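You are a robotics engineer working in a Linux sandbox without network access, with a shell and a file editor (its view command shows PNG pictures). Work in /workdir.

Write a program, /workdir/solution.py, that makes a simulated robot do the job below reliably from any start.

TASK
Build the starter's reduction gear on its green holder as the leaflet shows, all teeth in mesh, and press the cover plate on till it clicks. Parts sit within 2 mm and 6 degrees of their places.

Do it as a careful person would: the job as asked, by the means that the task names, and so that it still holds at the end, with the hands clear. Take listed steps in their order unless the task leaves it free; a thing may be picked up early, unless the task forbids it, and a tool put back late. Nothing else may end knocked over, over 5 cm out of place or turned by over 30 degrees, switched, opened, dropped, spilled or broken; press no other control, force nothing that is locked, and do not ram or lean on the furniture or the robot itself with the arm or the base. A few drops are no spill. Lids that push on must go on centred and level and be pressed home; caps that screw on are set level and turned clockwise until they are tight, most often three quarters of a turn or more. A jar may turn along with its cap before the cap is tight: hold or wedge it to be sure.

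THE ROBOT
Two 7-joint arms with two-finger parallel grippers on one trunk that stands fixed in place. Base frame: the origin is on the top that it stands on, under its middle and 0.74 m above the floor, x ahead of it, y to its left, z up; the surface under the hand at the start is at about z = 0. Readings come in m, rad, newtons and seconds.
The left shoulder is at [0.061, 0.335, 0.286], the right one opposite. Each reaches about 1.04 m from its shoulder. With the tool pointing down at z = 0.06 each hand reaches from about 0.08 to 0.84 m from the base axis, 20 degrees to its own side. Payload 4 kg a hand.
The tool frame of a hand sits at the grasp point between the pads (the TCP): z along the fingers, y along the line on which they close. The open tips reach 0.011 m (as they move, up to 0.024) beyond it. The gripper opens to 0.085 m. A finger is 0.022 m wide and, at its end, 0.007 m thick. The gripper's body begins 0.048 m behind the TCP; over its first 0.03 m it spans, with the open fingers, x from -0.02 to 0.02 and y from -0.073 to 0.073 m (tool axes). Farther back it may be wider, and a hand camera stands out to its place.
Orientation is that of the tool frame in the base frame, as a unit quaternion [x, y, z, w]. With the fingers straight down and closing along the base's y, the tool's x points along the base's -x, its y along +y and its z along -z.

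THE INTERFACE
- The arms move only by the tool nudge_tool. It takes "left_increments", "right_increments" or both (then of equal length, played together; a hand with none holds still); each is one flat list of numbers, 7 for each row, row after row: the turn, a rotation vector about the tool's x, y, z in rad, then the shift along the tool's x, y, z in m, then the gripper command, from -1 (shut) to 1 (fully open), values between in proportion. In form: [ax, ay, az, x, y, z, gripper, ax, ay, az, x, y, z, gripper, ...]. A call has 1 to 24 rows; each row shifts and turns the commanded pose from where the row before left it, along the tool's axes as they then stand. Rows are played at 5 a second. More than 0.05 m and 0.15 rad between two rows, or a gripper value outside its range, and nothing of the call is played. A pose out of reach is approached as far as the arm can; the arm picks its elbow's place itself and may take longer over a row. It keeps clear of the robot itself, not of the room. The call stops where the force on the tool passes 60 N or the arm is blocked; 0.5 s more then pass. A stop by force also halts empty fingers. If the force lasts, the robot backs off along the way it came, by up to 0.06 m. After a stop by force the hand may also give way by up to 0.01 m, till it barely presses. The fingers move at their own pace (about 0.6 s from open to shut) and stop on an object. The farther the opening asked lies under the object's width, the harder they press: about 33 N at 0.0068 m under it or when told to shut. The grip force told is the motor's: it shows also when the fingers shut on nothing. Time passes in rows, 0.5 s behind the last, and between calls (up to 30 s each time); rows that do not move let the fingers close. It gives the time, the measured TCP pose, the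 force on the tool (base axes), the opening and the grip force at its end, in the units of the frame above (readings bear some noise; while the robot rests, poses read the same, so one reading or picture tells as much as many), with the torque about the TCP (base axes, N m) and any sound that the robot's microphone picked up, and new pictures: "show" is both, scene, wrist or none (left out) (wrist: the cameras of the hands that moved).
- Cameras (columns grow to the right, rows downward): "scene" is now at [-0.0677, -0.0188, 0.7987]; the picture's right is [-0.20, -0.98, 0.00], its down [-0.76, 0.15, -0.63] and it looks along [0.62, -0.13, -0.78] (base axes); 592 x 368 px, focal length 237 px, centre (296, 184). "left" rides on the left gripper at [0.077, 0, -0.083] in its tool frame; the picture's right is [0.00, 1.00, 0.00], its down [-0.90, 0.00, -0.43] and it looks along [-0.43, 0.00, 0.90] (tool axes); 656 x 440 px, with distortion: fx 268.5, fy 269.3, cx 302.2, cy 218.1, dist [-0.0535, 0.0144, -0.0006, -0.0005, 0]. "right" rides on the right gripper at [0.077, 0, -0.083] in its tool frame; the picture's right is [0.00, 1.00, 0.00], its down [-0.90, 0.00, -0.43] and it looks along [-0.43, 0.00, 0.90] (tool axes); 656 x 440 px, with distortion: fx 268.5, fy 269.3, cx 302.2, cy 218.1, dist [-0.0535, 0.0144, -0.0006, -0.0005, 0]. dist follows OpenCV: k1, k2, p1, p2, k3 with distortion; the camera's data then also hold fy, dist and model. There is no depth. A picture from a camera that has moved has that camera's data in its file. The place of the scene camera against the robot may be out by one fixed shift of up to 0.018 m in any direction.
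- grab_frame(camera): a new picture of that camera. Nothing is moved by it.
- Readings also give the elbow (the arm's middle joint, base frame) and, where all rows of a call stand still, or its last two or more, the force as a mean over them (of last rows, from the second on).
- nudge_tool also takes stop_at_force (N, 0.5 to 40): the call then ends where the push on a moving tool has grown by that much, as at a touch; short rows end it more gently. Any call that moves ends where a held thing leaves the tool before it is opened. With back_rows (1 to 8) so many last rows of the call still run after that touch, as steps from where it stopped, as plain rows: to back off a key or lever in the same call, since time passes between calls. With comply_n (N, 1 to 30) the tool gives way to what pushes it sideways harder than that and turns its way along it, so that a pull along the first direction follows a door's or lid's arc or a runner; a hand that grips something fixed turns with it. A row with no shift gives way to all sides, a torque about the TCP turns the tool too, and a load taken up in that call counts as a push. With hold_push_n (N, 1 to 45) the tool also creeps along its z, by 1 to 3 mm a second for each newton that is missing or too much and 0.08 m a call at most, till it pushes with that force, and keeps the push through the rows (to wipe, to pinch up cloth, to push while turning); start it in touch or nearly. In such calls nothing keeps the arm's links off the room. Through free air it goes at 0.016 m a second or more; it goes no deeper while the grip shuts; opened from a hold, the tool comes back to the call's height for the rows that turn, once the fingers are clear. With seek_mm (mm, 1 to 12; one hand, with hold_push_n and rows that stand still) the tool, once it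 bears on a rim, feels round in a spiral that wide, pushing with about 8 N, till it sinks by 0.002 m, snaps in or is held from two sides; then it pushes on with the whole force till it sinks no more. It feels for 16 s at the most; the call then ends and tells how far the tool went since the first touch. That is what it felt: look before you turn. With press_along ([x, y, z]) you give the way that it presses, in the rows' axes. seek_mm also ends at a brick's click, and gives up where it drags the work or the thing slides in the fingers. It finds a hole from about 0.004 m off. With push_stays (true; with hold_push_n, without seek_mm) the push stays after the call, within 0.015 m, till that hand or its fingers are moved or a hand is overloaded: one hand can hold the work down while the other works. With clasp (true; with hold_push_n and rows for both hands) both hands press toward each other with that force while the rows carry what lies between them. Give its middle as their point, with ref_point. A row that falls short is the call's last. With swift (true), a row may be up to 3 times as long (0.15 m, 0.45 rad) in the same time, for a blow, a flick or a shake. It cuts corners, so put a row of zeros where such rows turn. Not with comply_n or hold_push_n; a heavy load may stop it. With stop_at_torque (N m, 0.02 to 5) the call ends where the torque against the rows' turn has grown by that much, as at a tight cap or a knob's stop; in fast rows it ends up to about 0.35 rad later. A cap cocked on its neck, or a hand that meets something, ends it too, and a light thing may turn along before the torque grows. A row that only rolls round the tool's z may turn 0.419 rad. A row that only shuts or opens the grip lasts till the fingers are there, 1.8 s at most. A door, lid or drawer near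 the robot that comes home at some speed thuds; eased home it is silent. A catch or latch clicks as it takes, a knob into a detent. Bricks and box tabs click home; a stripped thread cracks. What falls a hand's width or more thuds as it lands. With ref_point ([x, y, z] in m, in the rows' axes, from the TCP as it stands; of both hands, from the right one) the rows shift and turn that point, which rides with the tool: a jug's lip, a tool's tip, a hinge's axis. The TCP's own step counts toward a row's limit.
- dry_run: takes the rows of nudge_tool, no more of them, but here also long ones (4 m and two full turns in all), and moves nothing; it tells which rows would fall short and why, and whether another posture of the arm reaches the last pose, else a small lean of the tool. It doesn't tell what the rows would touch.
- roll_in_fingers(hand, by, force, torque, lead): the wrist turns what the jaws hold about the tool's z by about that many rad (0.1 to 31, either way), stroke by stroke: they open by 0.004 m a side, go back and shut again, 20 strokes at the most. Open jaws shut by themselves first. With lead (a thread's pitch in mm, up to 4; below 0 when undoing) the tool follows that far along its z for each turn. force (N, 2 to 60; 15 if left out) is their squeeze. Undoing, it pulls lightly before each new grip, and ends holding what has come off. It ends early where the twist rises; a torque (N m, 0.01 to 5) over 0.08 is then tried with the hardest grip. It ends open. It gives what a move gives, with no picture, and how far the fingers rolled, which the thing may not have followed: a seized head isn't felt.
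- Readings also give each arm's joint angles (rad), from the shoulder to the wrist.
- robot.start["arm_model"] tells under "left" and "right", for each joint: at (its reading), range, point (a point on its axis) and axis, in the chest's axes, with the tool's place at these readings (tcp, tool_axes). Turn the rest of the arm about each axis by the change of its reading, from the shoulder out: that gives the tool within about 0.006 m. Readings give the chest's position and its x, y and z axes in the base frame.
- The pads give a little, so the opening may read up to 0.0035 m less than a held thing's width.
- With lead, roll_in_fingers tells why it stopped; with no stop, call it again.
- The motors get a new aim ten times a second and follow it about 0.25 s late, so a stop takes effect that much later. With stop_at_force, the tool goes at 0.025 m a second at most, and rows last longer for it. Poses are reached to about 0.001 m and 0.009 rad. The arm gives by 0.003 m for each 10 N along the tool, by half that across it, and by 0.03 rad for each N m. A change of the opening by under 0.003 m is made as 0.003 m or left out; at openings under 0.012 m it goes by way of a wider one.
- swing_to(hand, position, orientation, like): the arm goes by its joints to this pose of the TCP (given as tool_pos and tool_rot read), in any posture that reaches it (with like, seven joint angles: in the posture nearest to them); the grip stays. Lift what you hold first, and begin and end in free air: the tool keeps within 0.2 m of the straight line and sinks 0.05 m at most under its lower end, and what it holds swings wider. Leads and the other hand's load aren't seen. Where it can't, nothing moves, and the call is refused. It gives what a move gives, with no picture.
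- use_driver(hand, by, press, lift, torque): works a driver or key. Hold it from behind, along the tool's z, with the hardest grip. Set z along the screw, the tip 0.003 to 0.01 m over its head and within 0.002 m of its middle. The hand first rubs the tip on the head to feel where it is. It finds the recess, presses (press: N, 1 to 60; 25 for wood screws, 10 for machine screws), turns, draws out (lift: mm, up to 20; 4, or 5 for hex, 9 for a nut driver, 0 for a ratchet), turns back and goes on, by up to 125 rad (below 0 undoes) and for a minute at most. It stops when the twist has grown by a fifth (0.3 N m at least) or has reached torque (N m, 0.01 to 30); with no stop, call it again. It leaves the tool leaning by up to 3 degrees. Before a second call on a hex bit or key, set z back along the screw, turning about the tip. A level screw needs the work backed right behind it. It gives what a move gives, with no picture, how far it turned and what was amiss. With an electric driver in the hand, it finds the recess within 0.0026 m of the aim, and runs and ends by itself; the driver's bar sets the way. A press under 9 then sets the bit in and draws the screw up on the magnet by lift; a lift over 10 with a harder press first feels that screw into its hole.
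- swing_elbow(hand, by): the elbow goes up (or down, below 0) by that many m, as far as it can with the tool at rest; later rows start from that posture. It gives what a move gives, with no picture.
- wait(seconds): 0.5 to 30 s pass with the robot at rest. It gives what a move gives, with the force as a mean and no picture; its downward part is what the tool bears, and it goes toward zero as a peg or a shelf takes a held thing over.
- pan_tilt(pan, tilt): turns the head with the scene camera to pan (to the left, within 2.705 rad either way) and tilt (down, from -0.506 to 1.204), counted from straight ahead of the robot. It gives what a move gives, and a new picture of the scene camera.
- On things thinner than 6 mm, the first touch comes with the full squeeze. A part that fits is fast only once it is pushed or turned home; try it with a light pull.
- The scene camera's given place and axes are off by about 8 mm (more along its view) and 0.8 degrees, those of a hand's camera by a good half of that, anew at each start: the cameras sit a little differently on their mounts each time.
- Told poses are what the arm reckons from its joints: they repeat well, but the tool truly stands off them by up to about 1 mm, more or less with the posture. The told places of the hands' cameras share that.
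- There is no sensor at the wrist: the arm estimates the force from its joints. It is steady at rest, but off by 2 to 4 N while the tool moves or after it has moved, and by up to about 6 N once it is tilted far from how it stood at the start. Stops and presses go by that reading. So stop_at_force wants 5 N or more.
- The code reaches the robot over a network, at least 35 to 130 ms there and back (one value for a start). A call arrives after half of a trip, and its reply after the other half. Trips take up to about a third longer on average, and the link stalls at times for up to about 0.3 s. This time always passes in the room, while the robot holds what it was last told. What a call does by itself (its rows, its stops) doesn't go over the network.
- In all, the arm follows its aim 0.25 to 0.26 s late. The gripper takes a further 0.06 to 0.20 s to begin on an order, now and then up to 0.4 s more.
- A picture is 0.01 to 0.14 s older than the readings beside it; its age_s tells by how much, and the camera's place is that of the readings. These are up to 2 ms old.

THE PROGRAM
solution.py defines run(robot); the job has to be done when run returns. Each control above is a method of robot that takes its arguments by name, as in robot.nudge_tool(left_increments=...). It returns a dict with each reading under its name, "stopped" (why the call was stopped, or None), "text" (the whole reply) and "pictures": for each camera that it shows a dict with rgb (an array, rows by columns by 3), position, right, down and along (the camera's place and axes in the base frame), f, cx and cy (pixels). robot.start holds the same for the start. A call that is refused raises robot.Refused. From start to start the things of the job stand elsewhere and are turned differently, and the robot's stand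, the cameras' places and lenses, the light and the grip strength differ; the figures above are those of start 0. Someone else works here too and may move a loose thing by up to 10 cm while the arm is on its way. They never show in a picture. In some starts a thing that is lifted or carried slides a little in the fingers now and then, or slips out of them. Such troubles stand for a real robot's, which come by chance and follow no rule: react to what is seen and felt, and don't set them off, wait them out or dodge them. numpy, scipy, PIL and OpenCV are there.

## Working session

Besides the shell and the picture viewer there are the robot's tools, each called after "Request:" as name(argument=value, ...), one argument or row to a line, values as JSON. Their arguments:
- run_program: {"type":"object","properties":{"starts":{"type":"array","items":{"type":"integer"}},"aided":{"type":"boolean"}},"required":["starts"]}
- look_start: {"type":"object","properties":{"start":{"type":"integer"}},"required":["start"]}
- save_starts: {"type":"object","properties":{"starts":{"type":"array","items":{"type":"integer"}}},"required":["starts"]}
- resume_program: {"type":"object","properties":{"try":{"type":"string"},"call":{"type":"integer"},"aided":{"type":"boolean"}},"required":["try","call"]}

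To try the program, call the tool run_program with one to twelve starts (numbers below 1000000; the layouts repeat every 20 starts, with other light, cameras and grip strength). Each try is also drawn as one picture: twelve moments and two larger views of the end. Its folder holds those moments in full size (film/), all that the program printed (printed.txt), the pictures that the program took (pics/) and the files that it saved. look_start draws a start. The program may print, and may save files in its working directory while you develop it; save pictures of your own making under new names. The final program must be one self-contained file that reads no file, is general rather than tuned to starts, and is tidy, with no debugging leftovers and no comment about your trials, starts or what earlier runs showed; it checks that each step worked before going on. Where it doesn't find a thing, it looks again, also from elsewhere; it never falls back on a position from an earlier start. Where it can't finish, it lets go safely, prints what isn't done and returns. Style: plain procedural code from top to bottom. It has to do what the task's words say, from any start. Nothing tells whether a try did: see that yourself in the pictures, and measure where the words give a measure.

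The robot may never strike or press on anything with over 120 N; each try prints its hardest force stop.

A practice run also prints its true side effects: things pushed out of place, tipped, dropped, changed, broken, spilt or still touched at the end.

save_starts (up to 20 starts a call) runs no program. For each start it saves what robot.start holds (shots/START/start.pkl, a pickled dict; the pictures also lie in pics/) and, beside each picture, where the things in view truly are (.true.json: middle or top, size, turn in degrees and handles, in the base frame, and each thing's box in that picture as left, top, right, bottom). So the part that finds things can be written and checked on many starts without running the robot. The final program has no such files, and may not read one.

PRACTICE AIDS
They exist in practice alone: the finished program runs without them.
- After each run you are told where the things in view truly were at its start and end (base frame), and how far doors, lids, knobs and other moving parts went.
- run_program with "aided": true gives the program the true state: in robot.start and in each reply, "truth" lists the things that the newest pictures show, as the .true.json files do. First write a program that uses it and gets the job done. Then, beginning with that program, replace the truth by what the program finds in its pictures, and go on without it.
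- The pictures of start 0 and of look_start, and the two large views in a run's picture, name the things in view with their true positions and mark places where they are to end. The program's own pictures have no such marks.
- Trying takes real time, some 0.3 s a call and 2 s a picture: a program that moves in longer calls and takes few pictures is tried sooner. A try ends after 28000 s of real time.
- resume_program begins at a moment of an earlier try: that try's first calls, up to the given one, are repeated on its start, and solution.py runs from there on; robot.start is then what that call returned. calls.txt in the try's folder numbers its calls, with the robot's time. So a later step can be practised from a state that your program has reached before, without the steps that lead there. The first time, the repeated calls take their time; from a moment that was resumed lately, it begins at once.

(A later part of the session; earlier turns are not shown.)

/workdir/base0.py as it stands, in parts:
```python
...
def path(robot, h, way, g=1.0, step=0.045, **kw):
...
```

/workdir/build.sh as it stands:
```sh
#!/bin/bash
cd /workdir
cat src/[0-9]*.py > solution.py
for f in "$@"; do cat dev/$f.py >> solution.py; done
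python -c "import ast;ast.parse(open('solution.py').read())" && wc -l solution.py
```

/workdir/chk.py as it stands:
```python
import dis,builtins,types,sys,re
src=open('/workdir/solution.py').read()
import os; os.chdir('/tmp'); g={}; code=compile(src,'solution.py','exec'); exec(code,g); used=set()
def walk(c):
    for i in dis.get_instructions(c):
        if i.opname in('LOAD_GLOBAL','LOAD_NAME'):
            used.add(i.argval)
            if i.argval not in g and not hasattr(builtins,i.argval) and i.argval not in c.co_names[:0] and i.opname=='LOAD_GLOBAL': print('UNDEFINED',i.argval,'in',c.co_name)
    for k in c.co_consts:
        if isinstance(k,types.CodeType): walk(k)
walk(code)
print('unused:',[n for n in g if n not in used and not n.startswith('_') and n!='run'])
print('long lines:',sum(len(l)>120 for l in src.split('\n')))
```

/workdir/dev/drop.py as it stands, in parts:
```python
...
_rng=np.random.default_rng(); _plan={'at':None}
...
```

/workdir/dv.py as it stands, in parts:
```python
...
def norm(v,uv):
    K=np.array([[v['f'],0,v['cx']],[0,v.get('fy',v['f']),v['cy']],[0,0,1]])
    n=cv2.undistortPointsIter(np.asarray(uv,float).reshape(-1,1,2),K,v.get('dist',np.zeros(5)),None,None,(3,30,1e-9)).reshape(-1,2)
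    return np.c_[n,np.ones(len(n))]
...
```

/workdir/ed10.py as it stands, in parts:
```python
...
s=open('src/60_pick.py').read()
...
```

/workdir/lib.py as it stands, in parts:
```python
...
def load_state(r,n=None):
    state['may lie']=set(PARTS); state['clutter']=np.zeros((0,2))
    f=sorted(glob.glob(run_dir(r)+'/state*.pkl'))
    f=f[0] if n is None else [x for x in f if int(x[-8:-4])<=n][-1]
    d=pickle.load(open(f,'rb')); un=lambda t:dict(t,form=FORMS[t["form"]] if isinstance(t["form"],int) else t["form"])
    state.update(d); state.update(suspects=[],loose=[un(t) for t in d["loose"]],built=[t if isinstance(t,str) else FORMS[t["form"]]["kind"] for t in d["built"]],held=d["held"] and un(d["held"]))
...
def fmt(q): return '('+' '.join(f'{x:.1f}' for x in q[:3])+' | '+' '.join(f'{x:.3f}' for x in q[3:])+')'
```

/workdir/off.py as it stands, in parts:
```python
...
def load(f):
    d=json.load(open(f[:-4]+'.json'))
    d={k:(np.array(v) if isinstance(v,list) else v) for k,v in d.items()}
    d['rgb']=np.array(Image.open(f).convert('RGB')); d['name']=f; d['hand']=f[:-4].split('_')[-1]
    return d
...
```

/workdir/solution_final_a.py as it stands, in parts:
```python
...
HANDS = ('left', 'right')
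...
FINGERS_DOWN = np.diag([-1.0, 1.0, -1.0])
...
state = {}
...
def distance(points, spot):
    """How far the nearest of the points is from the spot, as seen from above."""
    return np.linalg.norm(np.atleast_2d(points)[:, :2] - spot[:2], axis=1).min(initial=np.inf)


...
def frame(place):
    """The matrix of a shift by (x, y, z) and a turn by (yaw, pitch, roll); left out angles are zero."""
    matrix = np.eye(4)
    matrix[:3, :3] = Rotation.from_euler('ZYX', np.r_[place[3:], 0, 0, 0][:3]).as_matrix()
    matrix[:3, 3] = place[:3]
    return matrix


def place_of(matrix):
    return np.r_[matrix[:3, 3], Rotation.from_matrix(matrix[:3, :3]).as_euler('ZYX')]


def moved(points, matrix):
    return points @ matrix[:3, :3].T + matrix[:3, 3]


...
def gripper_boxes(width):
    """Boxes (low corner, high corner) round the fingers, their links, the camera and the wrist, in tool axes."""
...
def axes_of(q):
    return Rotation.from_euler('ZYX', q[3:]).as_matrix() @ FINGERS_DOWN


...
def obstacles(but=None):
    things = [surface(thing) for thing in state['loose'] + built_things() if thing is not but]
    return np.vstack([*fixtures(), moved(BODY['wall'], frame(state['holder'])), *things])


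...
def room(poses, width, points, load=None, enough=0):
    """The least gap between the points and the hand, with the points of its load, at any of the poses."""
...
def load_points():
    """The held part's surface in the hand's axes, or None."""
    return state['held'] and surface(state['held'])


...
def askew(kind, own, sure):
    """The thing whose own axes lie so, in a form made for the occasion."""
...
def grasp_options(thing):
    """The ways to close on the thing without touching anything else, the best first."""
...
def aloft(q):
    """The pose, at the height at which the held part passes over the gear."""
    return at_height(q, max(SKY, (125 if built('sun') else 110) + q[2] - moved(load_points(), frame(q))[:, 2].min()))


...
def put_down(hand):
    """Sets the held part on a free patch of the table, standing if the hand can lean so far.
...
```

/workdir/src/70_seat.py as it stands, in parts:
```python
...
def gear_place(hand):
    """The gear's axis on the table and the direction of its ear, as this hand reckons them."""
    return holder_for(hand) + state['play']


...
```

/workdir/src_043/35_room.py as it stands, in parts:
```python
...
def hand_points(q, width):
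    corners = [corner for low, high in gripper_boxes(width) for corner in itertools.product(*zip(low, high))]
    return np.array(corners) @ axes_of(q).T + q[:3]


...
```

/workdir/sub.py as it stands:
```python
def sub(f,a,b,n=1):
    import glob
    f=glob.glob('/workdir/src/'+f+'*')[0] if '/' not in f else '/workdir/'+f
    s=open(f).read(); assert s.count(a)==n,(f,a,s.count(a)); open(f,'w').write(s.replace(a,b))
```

```bash
cd /workdir && cat > t50.py <<'E'
import sys,json,glob,cv2,numpy as np
run=sys.argv[1]; cols=int(sys.argv[2]); sc=float(sys.argv[3]); ims=[]
for n in sys.argv[4:]:
    f=glob.glob(f'runs/{run}/pics/{int(n):03d}_*.png')[0]; j=json.load(open(f[:-3]+'json'))
    im=cv2.imread(f); im=cv2.resize(im,None,fx=sc,fy=sc,interpolation=cv2.INTER_AREA if sc<1 else cv2.INTER_CUBIC)
    cv2.putText(im,f"{f.split('/')[-1][:-4]} {[round(x*1000) for x in j['position']]}",(2,14),0,0.45,(255,255,0),1); ims.append(im)
while len(ims)%cols: ims.append(ims[0]*0)
cv2.imwrite('pics/s.png',np.vstack([np.hstack(ims[i:i+cols]) for i in range(0,len(ims),cols)]))
E
python t50.py 044_start103 3 0.8 365 383 385 387 389 402 415 431 433 435 444 446; awk '$1>=340 && $1<=445' runs/044_start103/calls.txt | awk '{printf "%s:%s:%s ", $1,$2,substr($4,1,3)}'
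```

```text
340:642.0:dry 341:644.4:nud 342:645.7:dry 343:647.3:nud 344:647.4:dry 345:649.0:nud 346:649.1:dry 347:652.7:nud 348:653.1:dry 349:658.4:nud 350:659.8:nud 351:659.9:dry 352:660.0:dry 353:660.1:dry 354:660.2:dry 355:660.4:dry 356:660.5:dry 357:660.5:dry 358:660.7:dry 359:660.8:dry 360:663.5:nud 361:664.1:dry 362:664.2:dry 363:664.3:dry 364:664.4:dry 365:664.5:dry 366:664.6:dry 367:664.7:dry 368:664.8:dry 369:664.9:dry 370:665.0:dry 371:665.1:dry 372:667.9:nud 373:672.1:nud 374:675.1:nud 375:676.5:nud 376:677.8:nud 377:680.3:nud 378:680.4:dry 379:683.2:nud 380:684.5:nud 381:685.5:nud 382:688.5:swi 383:688.6:dry 384:694.1:nud 385:695.7:nud 386:695.8:dry 387:701.4:nud 388:702.7:nud 389:702.9:dry 390:704.4:nud 391:704.5:dry 392:708.1:nud 393:718.2:nud 394:721.3:nud 395:722.6:nud 396:725.0:nud 397:726.0:nud 398:726.8:nud 399:726.9:dry 400:730.4:nud 401:730.5:dry 402:732.1:nud 403:732.2:dry 404:735.8:nud 405:765.9:dry 406:766.0:dry 407:770.8:nud 408:771.8:nud 409:773.6:nud 410:775.0:nud 411:776.3:nud 412:777.3:nud 413:778.3:nud 414:793.9:nud 415:795.1:nud 416:797.3:nud 417:798.2:nud 418:799.2:nud 419:799.3:dry 420:802.7:nud 421:802.9:dry 422:808.2:nud 423:809.4:nud 424:810.7:dry 425:812.2:nud 426:812.4:dry 427:813.9:nud 428:814.1:dry 429:817.6:nud 430:847.7:dry 431:847.8:dry 432:851.2:nud 433:852.1:nud 434:854.0:nud 435:855.3:nud 436:856.7:nud 437:857.7:nud 438:858.7:nud 439:876.2:nud 440:877.6:nud 441:879.8:nud 442:880.8:nud 443:881.7:nud 444:881.8:dry 445:887.0:nud 
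```

View /workdir/pics/s.png

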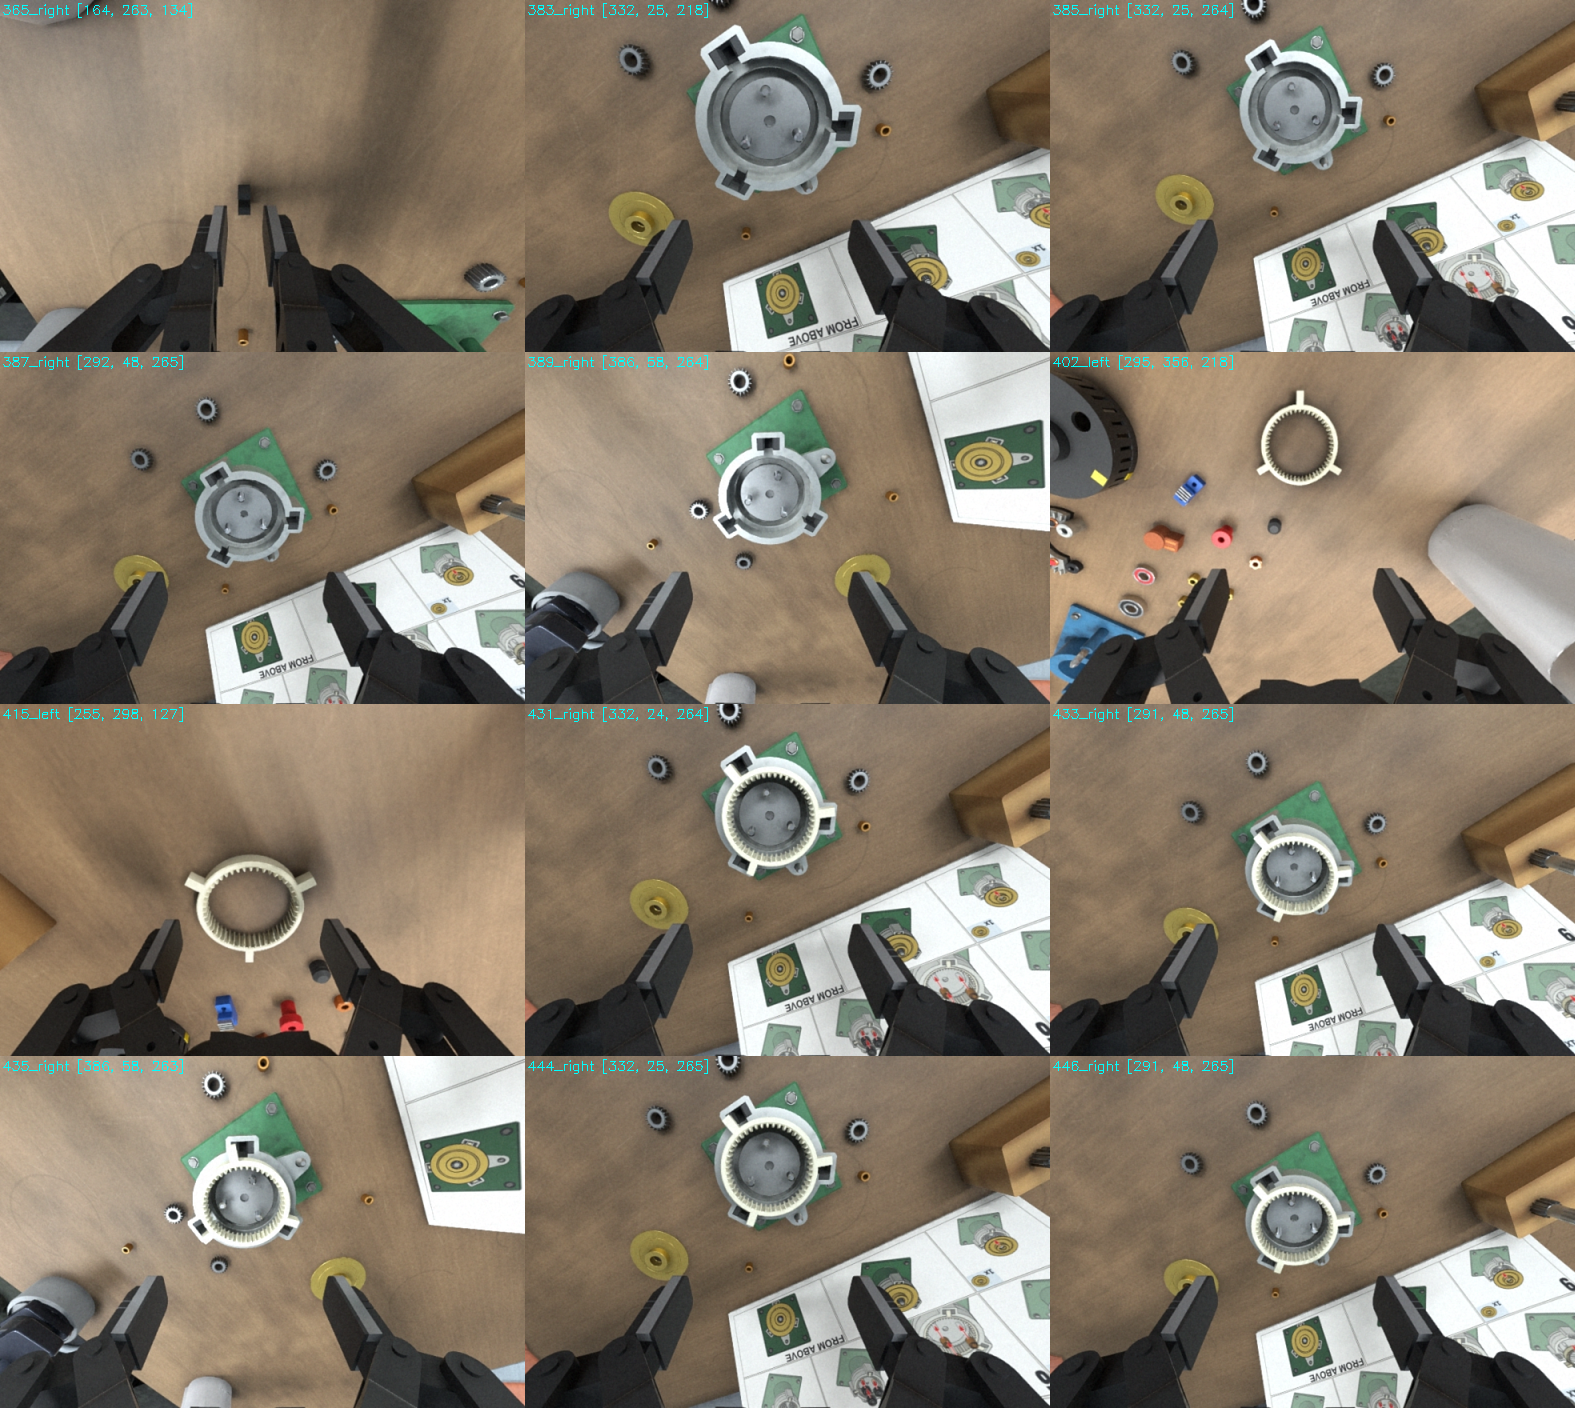

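```bash
cd /workdir && python t50.py 044_start103 3 0.8 448 453 465 469 480 492 495 506 520 534 561 575; awk '$1>=445 && $1<=530' runs/044_start103/calls.txt | awk '{printf "%s:%s:%s ", $1,$2,substr($4,1,3)}'
```

```text
445:887.0:nud 446:887.1:dry 447:892.5:nud 448:893.7:nud 449:895.2:dry 450:896.8:nud 451:896.9:dry 452:898.5:nud 453:898.6:dry 454:902.2:nud 455:932.3:dry 456:932.4:dry 457:937.2:nud 458:938.1:nud 459:940.0:nud 460:941.3:nud 461:942.7:nud 462:943.7:nud 463:944.7:nud 464:964.9:nud 465:966.1:nud 466:968.3:nud 467:969.2:nud 468:970.2:nud 469:970.4:dry 470:975.8:nud 471:977.5:nud 472:977.6:dry 473:983.0:nud 474:984.2:nud 475:985.5:dry 476:987.1:nud 477:987.2:dry 478:988.8:nud 479:988.9:dry 480:992.5:nud 481:1022.6:dry 482:1022.7:dry 483:1026.7:nud 484:1027.7:nud 485:1029.5:nud 486:1030.8:nud 487:1032.2:nud 488:1033.2:nud 489:1034.2:nud 490:1050.9:nud 491:1052.1:nud 492:1054.3:nud 493:1055.2:nud 494:1056.2:nud 495:1056.3:dry 496:1061.7:nud 497:1063.0:nud 498:1063.2:dry 499:1068.6:nud 500:1069.7:nud 501:1070.9:dry 502:1072.5:nud 503:1072.6:dry 504:1074.2:nud 505:1074.3:dry 506:1077.9:nud 507:1107.9:dry 508:1108.0:dry 509:1112.2:nud 510:1113.2:nud 511:1115.0:nud 512:1116.2:nud 513:1117.5:nud 514:1118.5:nud 515:1119.5:nud 516:1124.1:swi 517:1141.2:nud 518:1142.4:nud 519:1144.6:nud 520:1145.5:nud 521:1146.5:nud 522:1146.6:dry 523:1150.0:nud 524:1150.1:dry 525:1155.5:nud 526:1156.7:nud 527:1158.2:dry 528:1163.5:nud 529:1164.7:nud 530:1164.9:dry 
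```

View /workdir/pics/s.png

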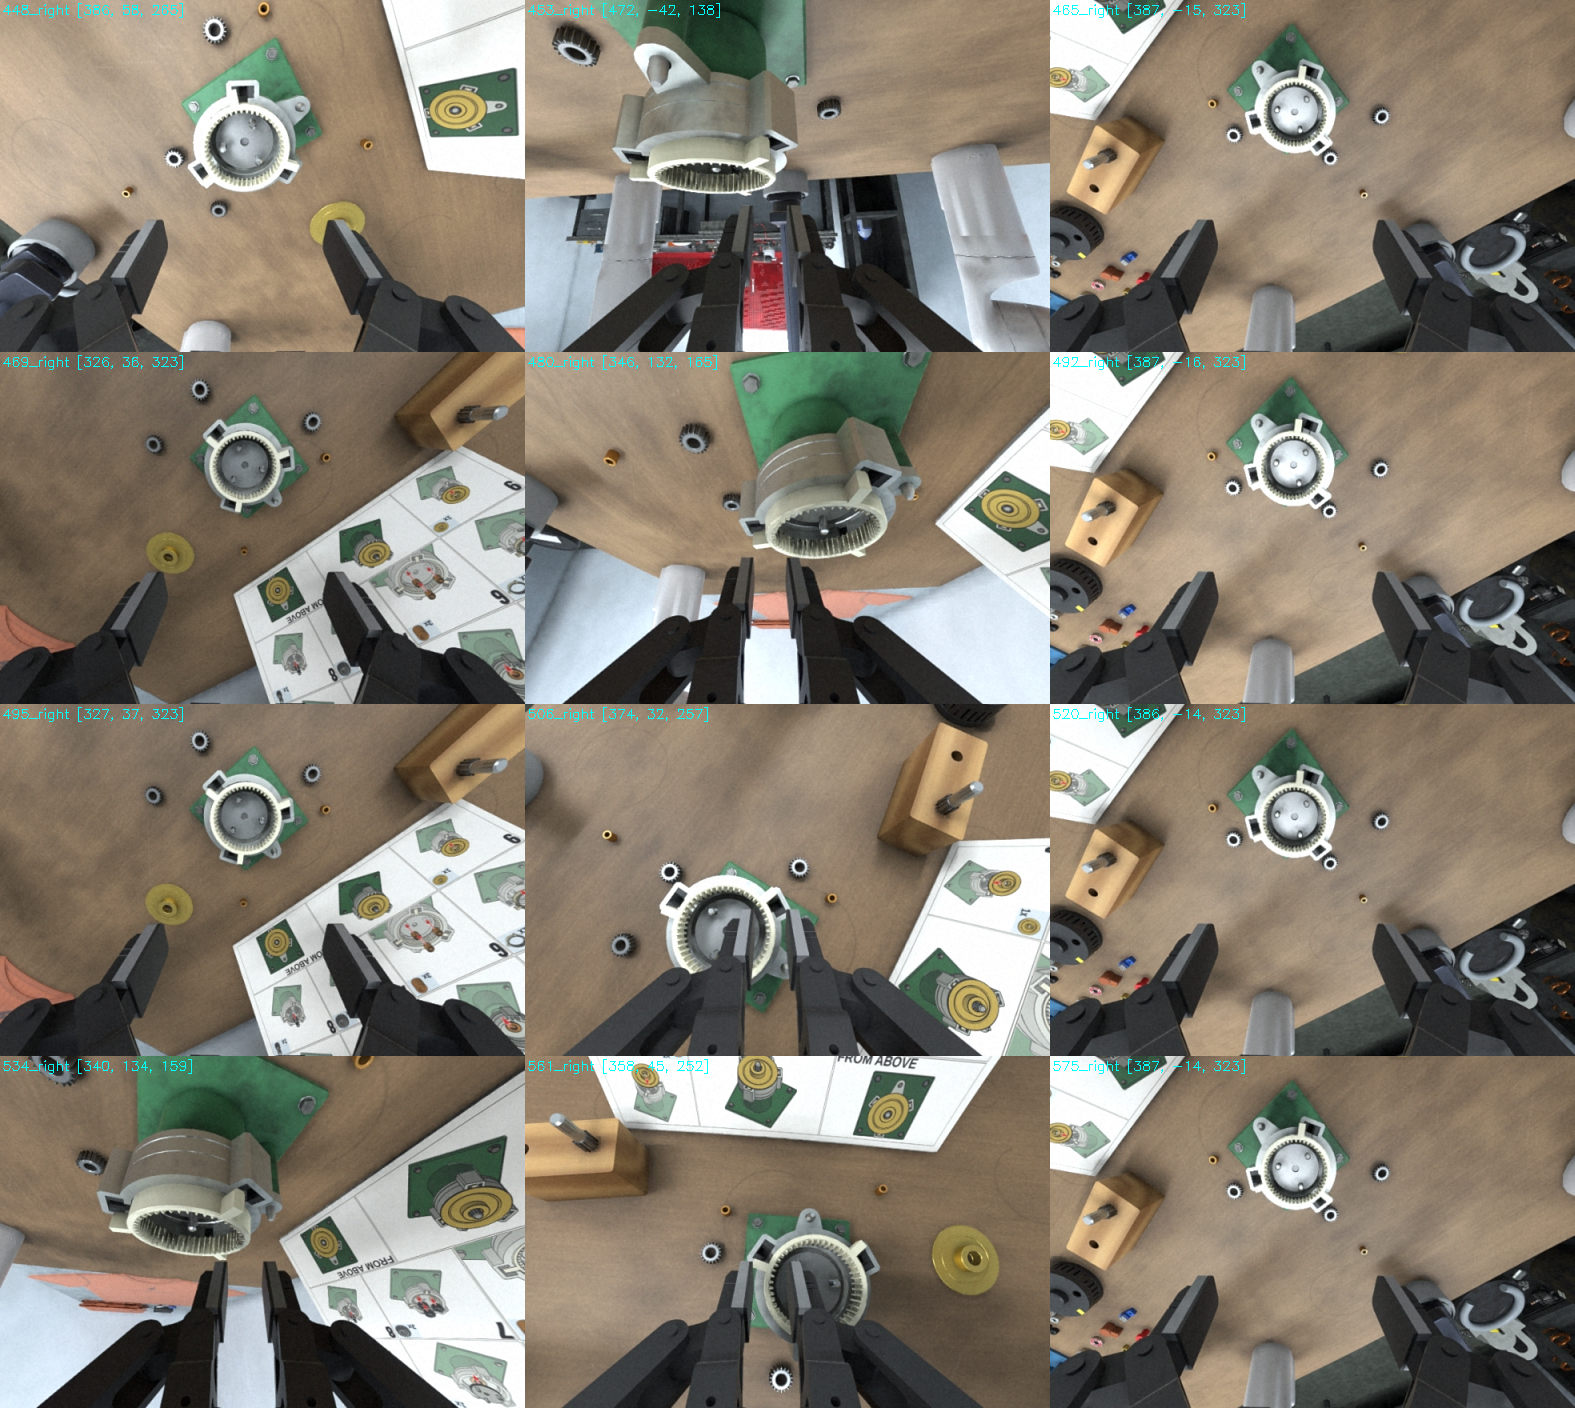

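```bash
cd /workdir && cat lib.py; ls runs/043_start83 | head -40; ls t*.py | tr '\n' ' '; grep -l "class Mock\|class Fake\|class R" t*.py; cat dev/drop.py
```

```text
import glob,json,pickle,sys,time
for _f in sorted(glob.glob('/workdir/src/[0-9]*.py')): exec(compile(open(_f).read(),_f,'exec'))
from PIL import Image
np.set_printoptions(suppress=True,precision=2,linewidth=170)
def save(ims,cols=3,name='/workdir/pics/s.png'):
    h=max(i.shape[0] for i in ims); w=max(i.shape[1] for i in ims); S=np.zeros((h*((len(ims)+cols-1)//cols),w*cols,3),np.uint8)
    for i,im in enumerate(ims):
        if im.ndim==2: im=np.repeat(im[...,None],3,2)
        S[(i//cols)*h:(i//cols)*h+im.shape[0],(i%cols)*w:(i%cols)*w+im.shape[1]]=np.clip(im,0,255)
    Image.fromarray(S).save(name)
def overlay(v,E,n=300,col=(255,0,0),margin=8,text=''):
    uv=project(v,E[:,:3]); c=(uv.max(0)+uv.min(0))/2
    half=(uv.max(0)-uv.min(0)).max()/2+margin; z=n/(2*half)
    im=cv2.warpAffine(v['rgb'],np.array([[z,0,(half-c[0])*z],[0,z,(half-c[1])*z]]),(n,n),flags=cv2.INTER_CUBIC)
    im=(255*(im/255.)**0.75).astype(np.uint8)
    if col:
        for q in (uv+half-c)*z: cv2.circle(im,(int(q[0]*16),int(q[1]*16)),14,col,-1,cv2.LINE_AA,4)
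    cv2.putText(im,text,(2,12),0,0.4,(255,255,0),1)
    return im
def start_views(s):
    state.update(reply=pickle.load(open(f'/workdir/shots/{s}/start.pkl','rb')),mount={})
    return [picture(c) for c in ('scene','left','right')]

def load_survey(s,run=None):
    f=sorted(glob.glob(f'/workdir/runs/{run or "*"}_start{s}/survey.pkl'))[-1]
    d=pickle.load(open(f,'rb')); state.update(d)
    for v in d['views']: v['tones']=cv2.GaussianBlur(16*np.sqrt(v['rgb'].astype(np.float32)+8),(0,0),0.6)
    d['views'][:]=[tinted(v) for v in d['views']]
    state['holder']=np.mean(list(d['holder seen by'].values()),axis=0)
    th={}
    for v in d['views']:
        t=v.get('truth') or []
        if isinstance(t,dict): t=[x for l in t.values() for x in (l['things'] if isinstance(l,dict) else l)]
        for x in t: th[(x['name'],tuple(np.round(np.array(x['centre'])[:2]*100)))]=x
    return d['views'],list(th.values())
def mosaic(V,c=(280,0),half=480,z=0,cell=1.5):
    ims,ws=[],[]
    for v in V:
        im,w,P=overhead(v,c,half,z,cell); ims.append(im); ws.append(w)
    ims=np.array(ims); ws=np.array(ws)**6
    m=(ims*ws[...,None]).sum(0)/(ws.sum(0)[...,None]+1e-12)
    return np.clip(m**2/256-8,0,255)[::-1,::-1].astype(np.uint8).copy()
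def run_dir(r): return (glob.glob(f'/workdir/runs/{r}') or sorted(glob.glob(f'/workdir/runs/{r}*')))[-1]
def load_views(r,pick=None):
    V=pickle.load(open(run_dir(r)+'/views.pkl','rb'))
    return V
def full(v):
    v=dict(v); v['rgb']=cv2.imdecode(v['png'],1)
    v['tones']=cv2.GaussianBlur(16*np.sqrt(v['rgb'].astype(np.float32)+8),(0,0),0.6)
    state['held']=v['held'] and {"form":FORMS[v["held"][0]] if isinstance(v["held"][0],int) else v["held"][0],'place':v['held'][1]}
    return tinted(masked(v))
def load_state(r,n=None):
    state['may lie']=set(PARTS); state['clutter']=np.zeros((0,2))
    f=sorted(glob.glob(run_dir(r)+'/state*.pkl'))
    f=f[0] if n is None else [x for x in f if int(x[-8:-4])<=n][-1]
    d=pickle.load(open(f,'rb')); un=lambda t:dict(t,form=FORMS[t["form"]] if isinstance(t["form"],int) else t["form"])
    state.update(d); state.update(suspects=[],loose=[un(t) for t in d["loose"]],built=[t if isinstance(t,str) else FORMS[t["form"]]["kind"] for t in d["built"]],held=d["held"] and un(d["held"]))
def truths(v):
    t=v.get('truth') or []
    if isinstance(t,dict): t=[x for l in t.values() for x in (l['things'] if isinstance(l,dict) else l)]
    return t
def fmt(q): return '('+' '.join(f'{x:.1f}' for x in q[:3])+' | '+' '.join(f'{x:.3f}' for x in q[3:])+')'
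calls.txt
film
film.png
joints.txt
log.txt
pics
printed.txt
solution.py
state0051.pkl
state0085.pkl
state0112.pkl
state0143.pkl
state0168.pkl
state0198.pkl
state0231.pkl
state0261.pkl
state0305.pkl
state0335.pkl
state0365.pkl
state0396.pkl
state0438.pkl
state0462.pkl
state0492.pkl
state0543.pkl
state0568.pkl
state0606.pkl
views.pkl
t1.py t10.py t11.py t12.py t13.py t14.py t15.py t16.py t17.py t18.py t2.py t20.py t21.py t22.py t23.py t24.py t25.py t26.py t27.py t28.py t29.py t3.py t30.py t31.py t32.py t33.py t34.py t35.py t36.py t37.py t38.py t39.py t4.py t40.py t41.py t42.py t43.py t44.py t45.py t46.py t47.py t48.py t49.py t5.py t50.py t6.py t7.py t8.py t9.py tab.py t42.py

# practice only: lets parts fall on purpose, to try the recovery
_rng=np.random.default_rng(); _plan={'at':None}
_bi_drop=build_in
def build_in(kind):
    big=PARTS[kind]['count']==1
    _plan['at']=None
    if _rng.random()<(0.42 if big else 0.22): _plan['at']=_rng.choice(['grasp','seat'],p=[0.4,0.6]); _plan['share']=_rng.uniform(0.15,1.0)
    return _bi_drop(kind)
_play_drop=play
def play(hand,path,**o):
    names=[sys._getframe(i).f_code.co_name for i in range(1,6)]
    here='grasp' if names[1]=='grasp' else 'seat' if names[1]=='go' and 'seat' in names else None
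    if state['held'] and _plan['at'] and here==_plan['at'] and len(path)>4 and not o.get('stop_at_force'):
        _plan['at']=None; k=max(1,int(_plan['share']*(len(path)-1))-3); path=path[:k+3]
        rows=increments(hand,path)[hand+'_increments']; w=state['width'][hand]
        for i in range(k-1,len(path)-1): rows[7*i+6]=float(min(1,2*(state['held']['width']+9)/OPEN-1))
        state['reply']=state['robot'].nudge_tool(**{hand+'_increments':rows},show='none')
        state['aim'][hand]=measured(hand)
        _play_drop(hand,[state['aim'][hand]]*4,show='none')
        log('DROPPED',state['held']['form']['kind'],here,fmt(measured(hand)),'w %.1f'%opening(hand))
        return 'dropped'
    return _play_drop(hand,path,**o)
```

```bash
cd /workdir; cat > t51.py <<'E'
from lib import *
import copy
class Mock:
    Refused=RuntimeError
    def dry_run(s,**k): return {'text':'every row is in reach'}
def fresh(n):
    load_state('043_start83',n); state['robot']=Mock(); state['trail']={h:[] for h in HANDS}; state['at work']='right'
for n in (231,261): fresh(n); print(n,state['built'])
fresh(231)
ear=gear_place('right')
for seed in range(5):
    fresh(231); state['misses']=[(None,np.zeros(3))]*seed
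    state['loose']=[t for t in state['loose'] if t['form']['kind']!='ring']
    own=frame([*ear[:2],88.5,ear[3]+math.pi+0.21])
    th=askew('ring',own,1.0); t0=time.time()
    O=[p for p in grasp_options(th) if p['hand']=='right']; p=O[0]
    q=p['pose']; state['held']={'form':th['form'],'width':p['width'],'place':place_of(np.linalg.inv(frame(q))@frame(th['place']))}
    state['width']['right']=0; a=aloft(q); state['aim']['right']=a
    print(seed,len(O),fmt(q),p['width'],'t %.1f'%(time.time()-t0),'room at the start of the carry: with load %.1f, without %.1f'%(room([a],0,obstacles(),load_points()),room([a],0,obstacles())),
          'lowest of load %.1f'%moved(load_points(),frame(a))[:,2].min())
E
python t51.py
```

```text
231 ['case', 'carrier', 'damper', 'damper']
261 ['case', 'carrier', 'damper', 'damper', 'damper']
0 324 (355.4 11.5 108.1 | -0.840 0.025 0.000) 70.3 t 54.7 room at the start of the carry: with load 20.6, without 20.6 lowest of load 115.4
1 322 (357.9 10.3 109.3 | -2.935 -0.017 0.000) 70.3 t 55.3 room at the start of the carry: with load 20.4, without 20.4 lowest of load 114.2
2 324 (335.8 35.2 121.9 | -2.236 -0.551 0.000) 6.3 t 56.5 room at the start of the carry: with load 0.0, without 25.5 lowest of load 110.0
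3 316 (349.4 -22.2 121.8 | -3.109 0.708 0.000) 6.3 t 55.0 room at the start of the carry: with load 0.0, without 26.2 lowest of load 110.0
4 324 (333.2 -12.7 122.2 | -1.015 0.651 -0.000) 6.3 t 55.6 room at the start of the carry: with load 0.0, without 26.2 lowest of load 110.0
```

```bash
cd /workdir; cp -r src src_044 && grep -n "^def room" -A 19 src/35_room.py && python - <<'E'
from sub import sub
sub('35','''def room(poses, width, points, load=None, enough=0):
    """The least gap between the points and the hand, with the points of its load, at any of the poses."""
    boxes = gripper_boxes(width)
    if load is not None:
        load = load @ FINGERS_DOWN
        boxes = np.concatenate([boxes, [[load.min(axis=0), load.max(axis=0)]]])
    least = 100.0
    for q in poses:
        near = points[np.linalg.norm(points[:, :2] - q[:2], axis=1) < 150 + 330 * np.hypot(*q[4:])]
        near = (near - q[:3]) @ axes_of(q)
        gaps = np.maximum(np.maximum(boxes[:, :1] - near, near - boxes[:, 1:]), 0)
        over_table = hand_points(q, width)[:, 2].min() - state['holder'][2]
        least = min(least, np.linalg.norm(gaps, axis=2).min(initial=100), 10 * (over_table - 1))
''','''def gaps_to(bodies, points):
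    """How far each of the points is from the box round each of the bodies."""
    low, high = np.min(bodies, axis=1, keepdims=True), np.max(bodies, axis=1, keepdims=True)
    return np.linalg.norm(np.maximum(np.maximum(low - points, points - high), 0), axis=2)


def room(poses, width, points, load=None, enough=0):
    """The least gap between the points and the hand, with the points of its load, at any of the poses."""
    boxes, least = gripper_boxes(width), 100.0
    for q in poses:
        near = points[np.linalg.norm(points[:, :2] - q[:2], axis=1) < 150 + 330 * np.hypot(*q[4:])]
        from_hand = (near - q[:3]) @ axes_of(q)
        gaps = gaps_to(boxes, from_hand)
        if load is not None:  # it fills neither its box in the hand's axes nor its level one
            to_load = np.maximum(gaps_to([load @ FINGERS_DOWN], from_hand), gaps_to([moved(load, frame(q))], near))
            gaps = np.minimum(gaps, to_load)
        over_table = hand_points(q, width)[:, 2].min() - state['holder'][2]
        least = min(least, gaps.min(initial=100), 10 * (over_table - 1))
''')
E
cat > t52.py <<'E'
# offline: a part lying on the gear is taken at many leans; does put_down find a way off the gear?
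from lib import *
class Mock:
    Refused=RuntimeError
    def dry_run(s,**k): return {'text':'every row is in reach'}
kind=sys.argv[1]; n={'case':51,'carrier':112,'damper':231,'ring':261,'bush':335,'planet':462,'sun':543,'cover':568}[kind]
def fresh():
    load_state('043_start83',n); state['robot']=Mock(); state['trail']={h:[] for h in HANDS}; state['at work']='right'
    state['loose']=[t for t in state['loose'] if t['form']['kind']!=kind]
fresh(); print(kind,state['built'])
g=gear_place('right')
own={'ring':[*g[:2],88.5,g[3]+math.pi+0.21],'cover':[g[0]+15,g[1],96,0.3,0.2],'case':[g[0]+20,g[1],63,1.0,0.15],'carrier':[g[0]+60,g[1],105,0,-1.4],
     'sun':[g[0]+80,g[1]+10,101,0,-1.57],'planet':[g[0]+5,g[1]+20,92,0,0.3],'bush':[g[0]+5,g[1]+3,83,0,1.57],'damper':[g[0]+5,g[1]+3,82,0,1.57]}[kind]
th=askew(kind,frame(own),1.0)
O=[p for p in grasp_options(th) if p['hand']=='right']
def move(hand,poses,**k): state['aim'][hand]=poses[-1]; return True
def ease_arm(h): pass
def holds(h): return True
def set_fingers(h,w): REL.append(moved(load_points(),frame(state['aim'][h])).mean(0) if state['held'] else None)
print(len(O),'options')
for p in O[:5]+O[10:200:40]:
    fresh(); REL=[]; q=p['pose']; state['held']={'form':th['form'],'width':p['width'],'place':place_of(np.linalg.inv(frame(q))@frame(th['place']))}
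    state['width']['right']=max(0,p['width']-8); state['aim']['right']=aloft(q); t0=time.time()
    r=room([aloft(q)],0,obstacles(),load_points())
    put_down('right'); print(fmt(q),p['width'],'room %.1f'%r,'let go %.0f from the gear, z %.0f'%(distance(REL[0],g),REL[0][2]),'t %.1f'%(time.time()-t0))
E
nproc; for k in ring cover case carrier sun planet bush damper; do (OMP_NUM_THREADS=1 timeout 550 python t52.py $k > /tmp/t52_$k.txt 2>&1 &) ; done; sleep 240; cat /tmp/t52_*.txt
```

```text
21:def room(poses, width, points, load=None, enough=0):
22-    """The least gap between the points and the hand, with the points of its load, at any of the poses."""
23-    boxes = gripper_boxes(width)
24-    if load is not None:
25-        load = load @ FINGERS_DOWN
26-        boxes = np.concatenate([boxes, [[load.min(axis=0), load.max(axis=0)]]])
27-    least = 100.0
28-    for q in poses:
29-        near = points[np.linalg.norm(points[:, :2] - q[:2], axis=1) < 150 + 330 * np.hypot(*q[4:])]
30-        near = (near - q[:3]) @ axes_of(q)
31-        gaps = np.maximum(np.maximum(boxes[:, :1] - near, near - boxes[:, 1:]), 0)
32-        over_table = hand_points(q, width)[:, 2].min() - state['holder'][2]
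33-        least = min(least, np.linalg.norm(gaps, axis=2).min(initial=100), 10 * (over_table - 1))
34-        if least < enough:
35-            break
36-    return least
37-
38-
39-def load_points():
40-    """The held part's surface in the hand's axes, or None."""
2
bush ['case', 'carrier', 'damper', 'damper', 'damper', 'ring', 'bush']
10 options
Traceback (most recent call last):
  File "/workdir/t52.py", line 25, in <module>
    put_down('right'); print(fmt(q),p['width'],'room %.1f'%r,'let go %.0f from the gear, z %.0f'%(distance(REL[0],g),REL[0][2]),'t %.1f'%(time.time()-t0))
    ~~~~~~~~^^^^^^^^^
  File "/workdir/src/60_pick.py", line 228, in put_down
    move(hand, [aloft(state['aim'][hand])], step=25)
    ~~~~^^^^^^^^^^^^^^^^^^^^^^^^^^^^^^^^^^^^^^^^^^^^
  File "/workdir/src/20_motion.py", line 79, in move
    stopped = play(hand, [state['aim'][hand], *part, part[-1]], show='none' if ahead else show, **options)
  File "/workdir/src/20_motion.py", line 66, in play
    state['reply'] = state['robot'].nudge_tool(**increments(hand, path), **options)
                     ^^^^^^^^^^^^^^^^^^^^^^^^^
AttributeError: 'Mock' object has no attribute 'nudge_tool'
damper ['case', 'carrier', 'damper', 'damper']
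1194 options
Traceback (most recent call last):
  File "/workdir/t52.py", line 25, in <module>
    put_down('right'); print(fmt(q),p['width'],'room %.1f'%r,'let go %.0f from the gear, z %.0f'%(distance(REL[0],g),REL[0][2]),'t %.1f'%(time.time()-t0))
    ~~~~~~~~^^^^^^^^^
  File "/workdir/src/60_pick.py", line 228, in put_down
    move(hand, [aloft(state['aim'][hand])], step=25)
    ~~~~^^^^^^^^^^^^^^^^^^^^^^^^^^^^^^^^^^^^^^^^^^^^
  File "/workdir/src/20_motion.py", line 79, in move
    stopped = play(hand, [state['aim'][hand], *part, part[-1]], show='none' if ahead else show, **options)
  File "/workdir/src/20_motion.py", line 66, in play
    state['reply'] = state['robot'].nudge_tool(**increments(hand, path), **options)
                     ^^^^^^^^^^^^^^^^^^^^^^^^^
AttributeError: 'Mock' object has no attribute 'nudge_tool'
```

```bash
cd /workdir && pkill -f t52.py; sed -i 's/^print(len(O),.options.)/import lib; lib.move,lib.ease_arm,lib.holds,lib.set_fingers=move,ease_arm,holds,set_fingers\nprint(len(O),"options")/; s/O\[:5\]+O\[10:200:40\]/O[:3]+O[10:200:70]/' t52.py
(for k in ring case sun bush; do OMP_NUM_THREADS=1 python -u t52.py $k > /tmp/t52_$k.txt 2>&1; done) & (for k in cover carrier planet damper; do OMP_NUM_THREADS=1 python -u t52.py $k > /tmp/t52_$k.txt 2>&1; done) ; wait; cat /tmp/t52_*.txt
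```

```text
bush ['case', 'carrier', 'damper', 'damper', 'damper', 'ring', 'bush']
10 options
(367.7 0.4 106.3 | -1.570 0.945 0.001) 12.0 room 19.7 let go 207 from the gear, z 15 t 1.7
(367.7 3.3 109.8 | -1.570 0.809 0.001) 12.0 room 19.7 let go 207 from the gear, z 14 t 1.8
(367.7 2.5 109.6 | -1.570 0.821 0.001) 12.0 room 19.7 let go 207 from the gear, z 14 t 1.7
carrier ['case']
3673 options
(377.1 9.9 129.8 | -3.142 0.027 0.000) 11.7 room 18.8 let go 263 from the gear, z 57 t 3.9
(380.0 9.9 129.5 | -3.142 0.027 0.000) 11.7 room 18.8 let go 263 from the gear, z 60 t 3.8
(378.4 12.6 127.4 | -3.129 -0.099 0.173) 11.7 room 18.7 let go 270 from the gear, z 57 t 1.9
(379.3 12.9 128.9 | -3.101 0.060 0.172) 11.7 room 18.7 let go 263 from the gear, z 60 t 3.3
(378.5 3.4 129.5 | -0.069 -0.019 0.344) 11.7 room 18.7 let go 266 from the gear, z 58 t 1.5
(379.2 6.7 129.6 | -0.041 -0.065 0.172) 11.7 room 18.7 let go 266 from the gear, z 58 t 1.7
case []
470 options
(349.3 37.0 120.3 | -2.142 -0.103 0.000) 8.0 room 30.7 let go 234 from the gear, z 24 t 1.1
(344.1 12.7 123.5 | -1.433 -0.161 -0.097) 8.0 room 30.7 let go 234 from the gear, z 24 t 1.1
(346.5 31.6 120.5 | -1.963 -0.231 -0.027) 8.0 room 30.7 let go 235 from the gear, z 24 t 1.1
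(349.1 36.8 120.1 | -2.142 -0.217 0.000) 8.0 room 30.7 let go 234 from the gear, z 24 t 1.1
(390.2 -19.0 127.9 | -2.826 0.088 0.097) 8.0 room 32.8 let go 235 from the gear, z 24 t 1.1
(417.9 29.7 119.9 | -1.130 0.231 -0.133) 8.0 room 30.7 let go 234 from the gear, z 24 t 1.1
cover ['case', 'carrier', 'damper', 'damper', 'damper', 'ring', 'bush', 'bush', 'bush', 'planet', 'planet', 'planet']
1918 options
(376.2 10.9 122.9 | -2.662 -0.229 -0.035) 32.0 room 18.7 let go 242 from the gear, z 2 t 1.3
(377.1 11.6 123.0 | -0.396 0.061 -0.128) 32.0 room 18.7 let go 259 from the gear, z 2 t 1.3
(380.1 12.3 124.5 | -2.842 -0.243 0.000) 32.0 room 18.7 let go 217 from the gear, z 2 t 1.2
(378.6 12.4 125.1 | -2.323 -0.041 -0.100) 32.0 room 18.7 let go 217 from the gear, z 2 t 1.2
(376.8 12.2 123.1 | -4.081 -0.129 0.189) 32.0 room 18.7 let go 242 from the gear, z 2 t 1.2
(376.6 15.1 124.9 | -1.279 0.042 -0.200) 32.0 room 19.2 let go 259 from the gear, z 2 t 1.2
damper ['case', 'carrier', 'damper', 'damper']
1194 options
(368.7 9.8 104.6 | -1.571 -0.038 0.001) 14.2 room 19.7 let go 260 from the gear, z 10 t 2.0
(368.7 10.6 104.6 | -1.571 0.000 0.001) 14.2 room 19.7 let go 260 from the gear, z 10 t 1.7
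(368.7 6.3 103.6 | -1.571 0.210 0.001) 14.2 room 19.7 let go 259 from the gear, z 14 t 1.4
(368.7 15.1 104.3 | -1.571 -0.199 0.001) 14.2 room 19.7 let go 259 from the gear, z 14 t 1.3
(368.7 10.8 105.6 | -4.712 0.051 -0.001) 14.2 room 19.7 let go 208 from the gear, z 14 t 1.6
(368.7 13.0 106.3 | -1.571 -0.308 0.001) 14.2 room 19.7 let go 259 from the gear, z 14 t 1.2
planet ['case', 'carrier', 'damper', 'damper', 'damper', 'ring', 'bush', 'bush', 'bush', 'planet']
1181 options
(361.8 28.5 121.9 | -2.975 0.008 -0.051) 24.3 room 18.7 let go 242 from the gear, z 7 t 1.2
(362.4 28.5 123.3 | -2.974 -0.012 -0.051) 24.3 room 18.7 let go 242 from the gear, z 7 t 1.2
(361.9 28.5 122.9 | -2.967 -0.140 -0.052) 24.3 room 18.7 let go 242 from the gear, z 7 t 1.3
(359.8 30.1 123.8 | -3.142 -0.209 0.000) 24.3 room 18.7 let go 242 from the gear, z 7 t 1.5
(359.9 30.1 125.7 | -3.142 0.327 0.000) 24.3 room 18.7 let go 242 from the gear, z 7 t 1.5
(361.7 30.1 125.4 | -3.142 -0.140 0.000) 24.3 room 18.7 let go 242 from the gear, z 7 t 1.3
ring ['case', 'carrier', 'damper', 'damper', 'damper']
323 options
(355.5 11.4 108.1 | -0.840 0.025 0.000) 70.3 room 20.6 let go 258 from the gear, z 8 t 1.2
(363.2 -23.3 119.6 | -3.284 -0.836 0.000) 6.3 room 18.7 let go 209 from the gear, z 8 t 1.2
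(328.2 -6.0 122.2 | -3.982 0.649 0.000) 6.3 room 18.7 let go 212 from the gear, z 8 t 1.4
(390.1 13.0 120.7 | -4.331 -0.792 0.000) 6.3 room 18.7 let go 227 from the gear, z 8 t 1.6
(348.3 42.3 120.8 | 0.556 0.788 0.000) 6.3 room 18.7 let go 258 from the gear, z 8 t 1.8
(352.5 9.8 110.6 | -3.109 -0.258 0.000) 70.3 room 19.9 let go 261 from the gear, z 8 t 1.8
sun ['case', 'carrier', 'damper', 'damper', 'damper', 'ring', 'bush', 'bush', 'bush', 'planet', 'planet']
2025 options
(345.9 20.0 122.0 | -3.142 0.039 0.000) 11.7 room 18.7 let go 216 from the gear, z 16 t 1.4
(341.2 20.0 122.3 | -3.142 0.544 0.000) 11.7 room 18.7 let go 217 from the gear, z 18 t 1.4
(343.6 20.0 121.5 | -3.142 -0.038 0.000) 11.7 room 18.7 let go 158 from the gear, z 23 t 1.6
(345.4 16.4 121.6 | -3.130 -0.066 -0.175) 11.7 room 18.8 let go 158 from the gear, z 24 t 1.3
(350.6 20.0 121.4 | -3.142 -0.297 0.000) 11.7 room 18.7 let go 216 from the gear, z 14 t 1.3
(338.3 16.2 122.4 | -3.326 0.806 -0.253) 11.7 room 18.7 let go 217 from the gear, z 18 t 1.3
```

```bash
cd /workdir && cat runs/044_start103/pics/000_scene.json; python - <<'E'
import json
p=json.load(open('/workdir/runs/044_start103/pics/000_scene.json'))['position']
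s=open('/workdir/dev/drop.py').read()
s=s.replace("if _rng.random()<(0.42 if big else 0.22): _plan['at']=_rng.choice(['grasp','seat'],p=[0.4,0.6]); _plan['share']=_rng.uniform(0.15,1.0)",
 f"plain=np.abs(np.array(state['robot'].start['pictures']['scene']['position'])-{p}).max()<2e-4\n    if not plain and _rng.random()<(0.6 if big else 0.12): _plan['at']='seat'; _plan['share']=_rng.uniform(0.8,1.15)")
s=s.replace("k=max(1,int(_plan['share']*(len(path)-1))-3); path=path[:k+3]","k=max(1,min(len(path)-2,int(_plan['share']*(len(path)-1))-3)); path=path[:k+3]")
open('/workdir/dev/late.py','w').write(s)
E
cat dev/late.py | head -14; ./build.sh && python chk.py; ./build.sh log late
```

```text
{"position": [-0.0831, 0.0105, 0.7818], "right": [0.1362, -0.9907, 0.0], "down": [-0.8751, -0.1203, -0.4688], "along": [0.4644, 0.0638, -0.8833], "f": 250.7, "cx": 296.0, "cy": 184.0, "age_s": 0.05}
# practice only: lets parts fall on purpose, to try the recovery
_rng=np.random.default_rng(); _plan={'at':None}
_bi_drop=build_in
def build_in(kind):
    big=PARTS[kind]['count']==1
    _plan['at']=None
    plain=np.abs(np.array(state['robot'].start['pictures']['scene']['position'])-[-0.0831, 0.0105, 0.7818]).max()<2e-4
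    if not plain and _rng.random()<(0.6 if big else 0.12): _plan['at']='seat'; _plan['share']=_rng.uniform(0.8,1.15)
    return _bi_drop(kind)
_play_drop=play
def play(hand,path,**o):
    names=[sys._getframe(i).f_code.co_name for i in range(1,6)]
    here='grasp' if names[1]=='grasp' else 'seat' if names[1]=='go' and 'seat' in names else None
1899 solution.py
unused: []
long lines: 0
2005 solution.py
```

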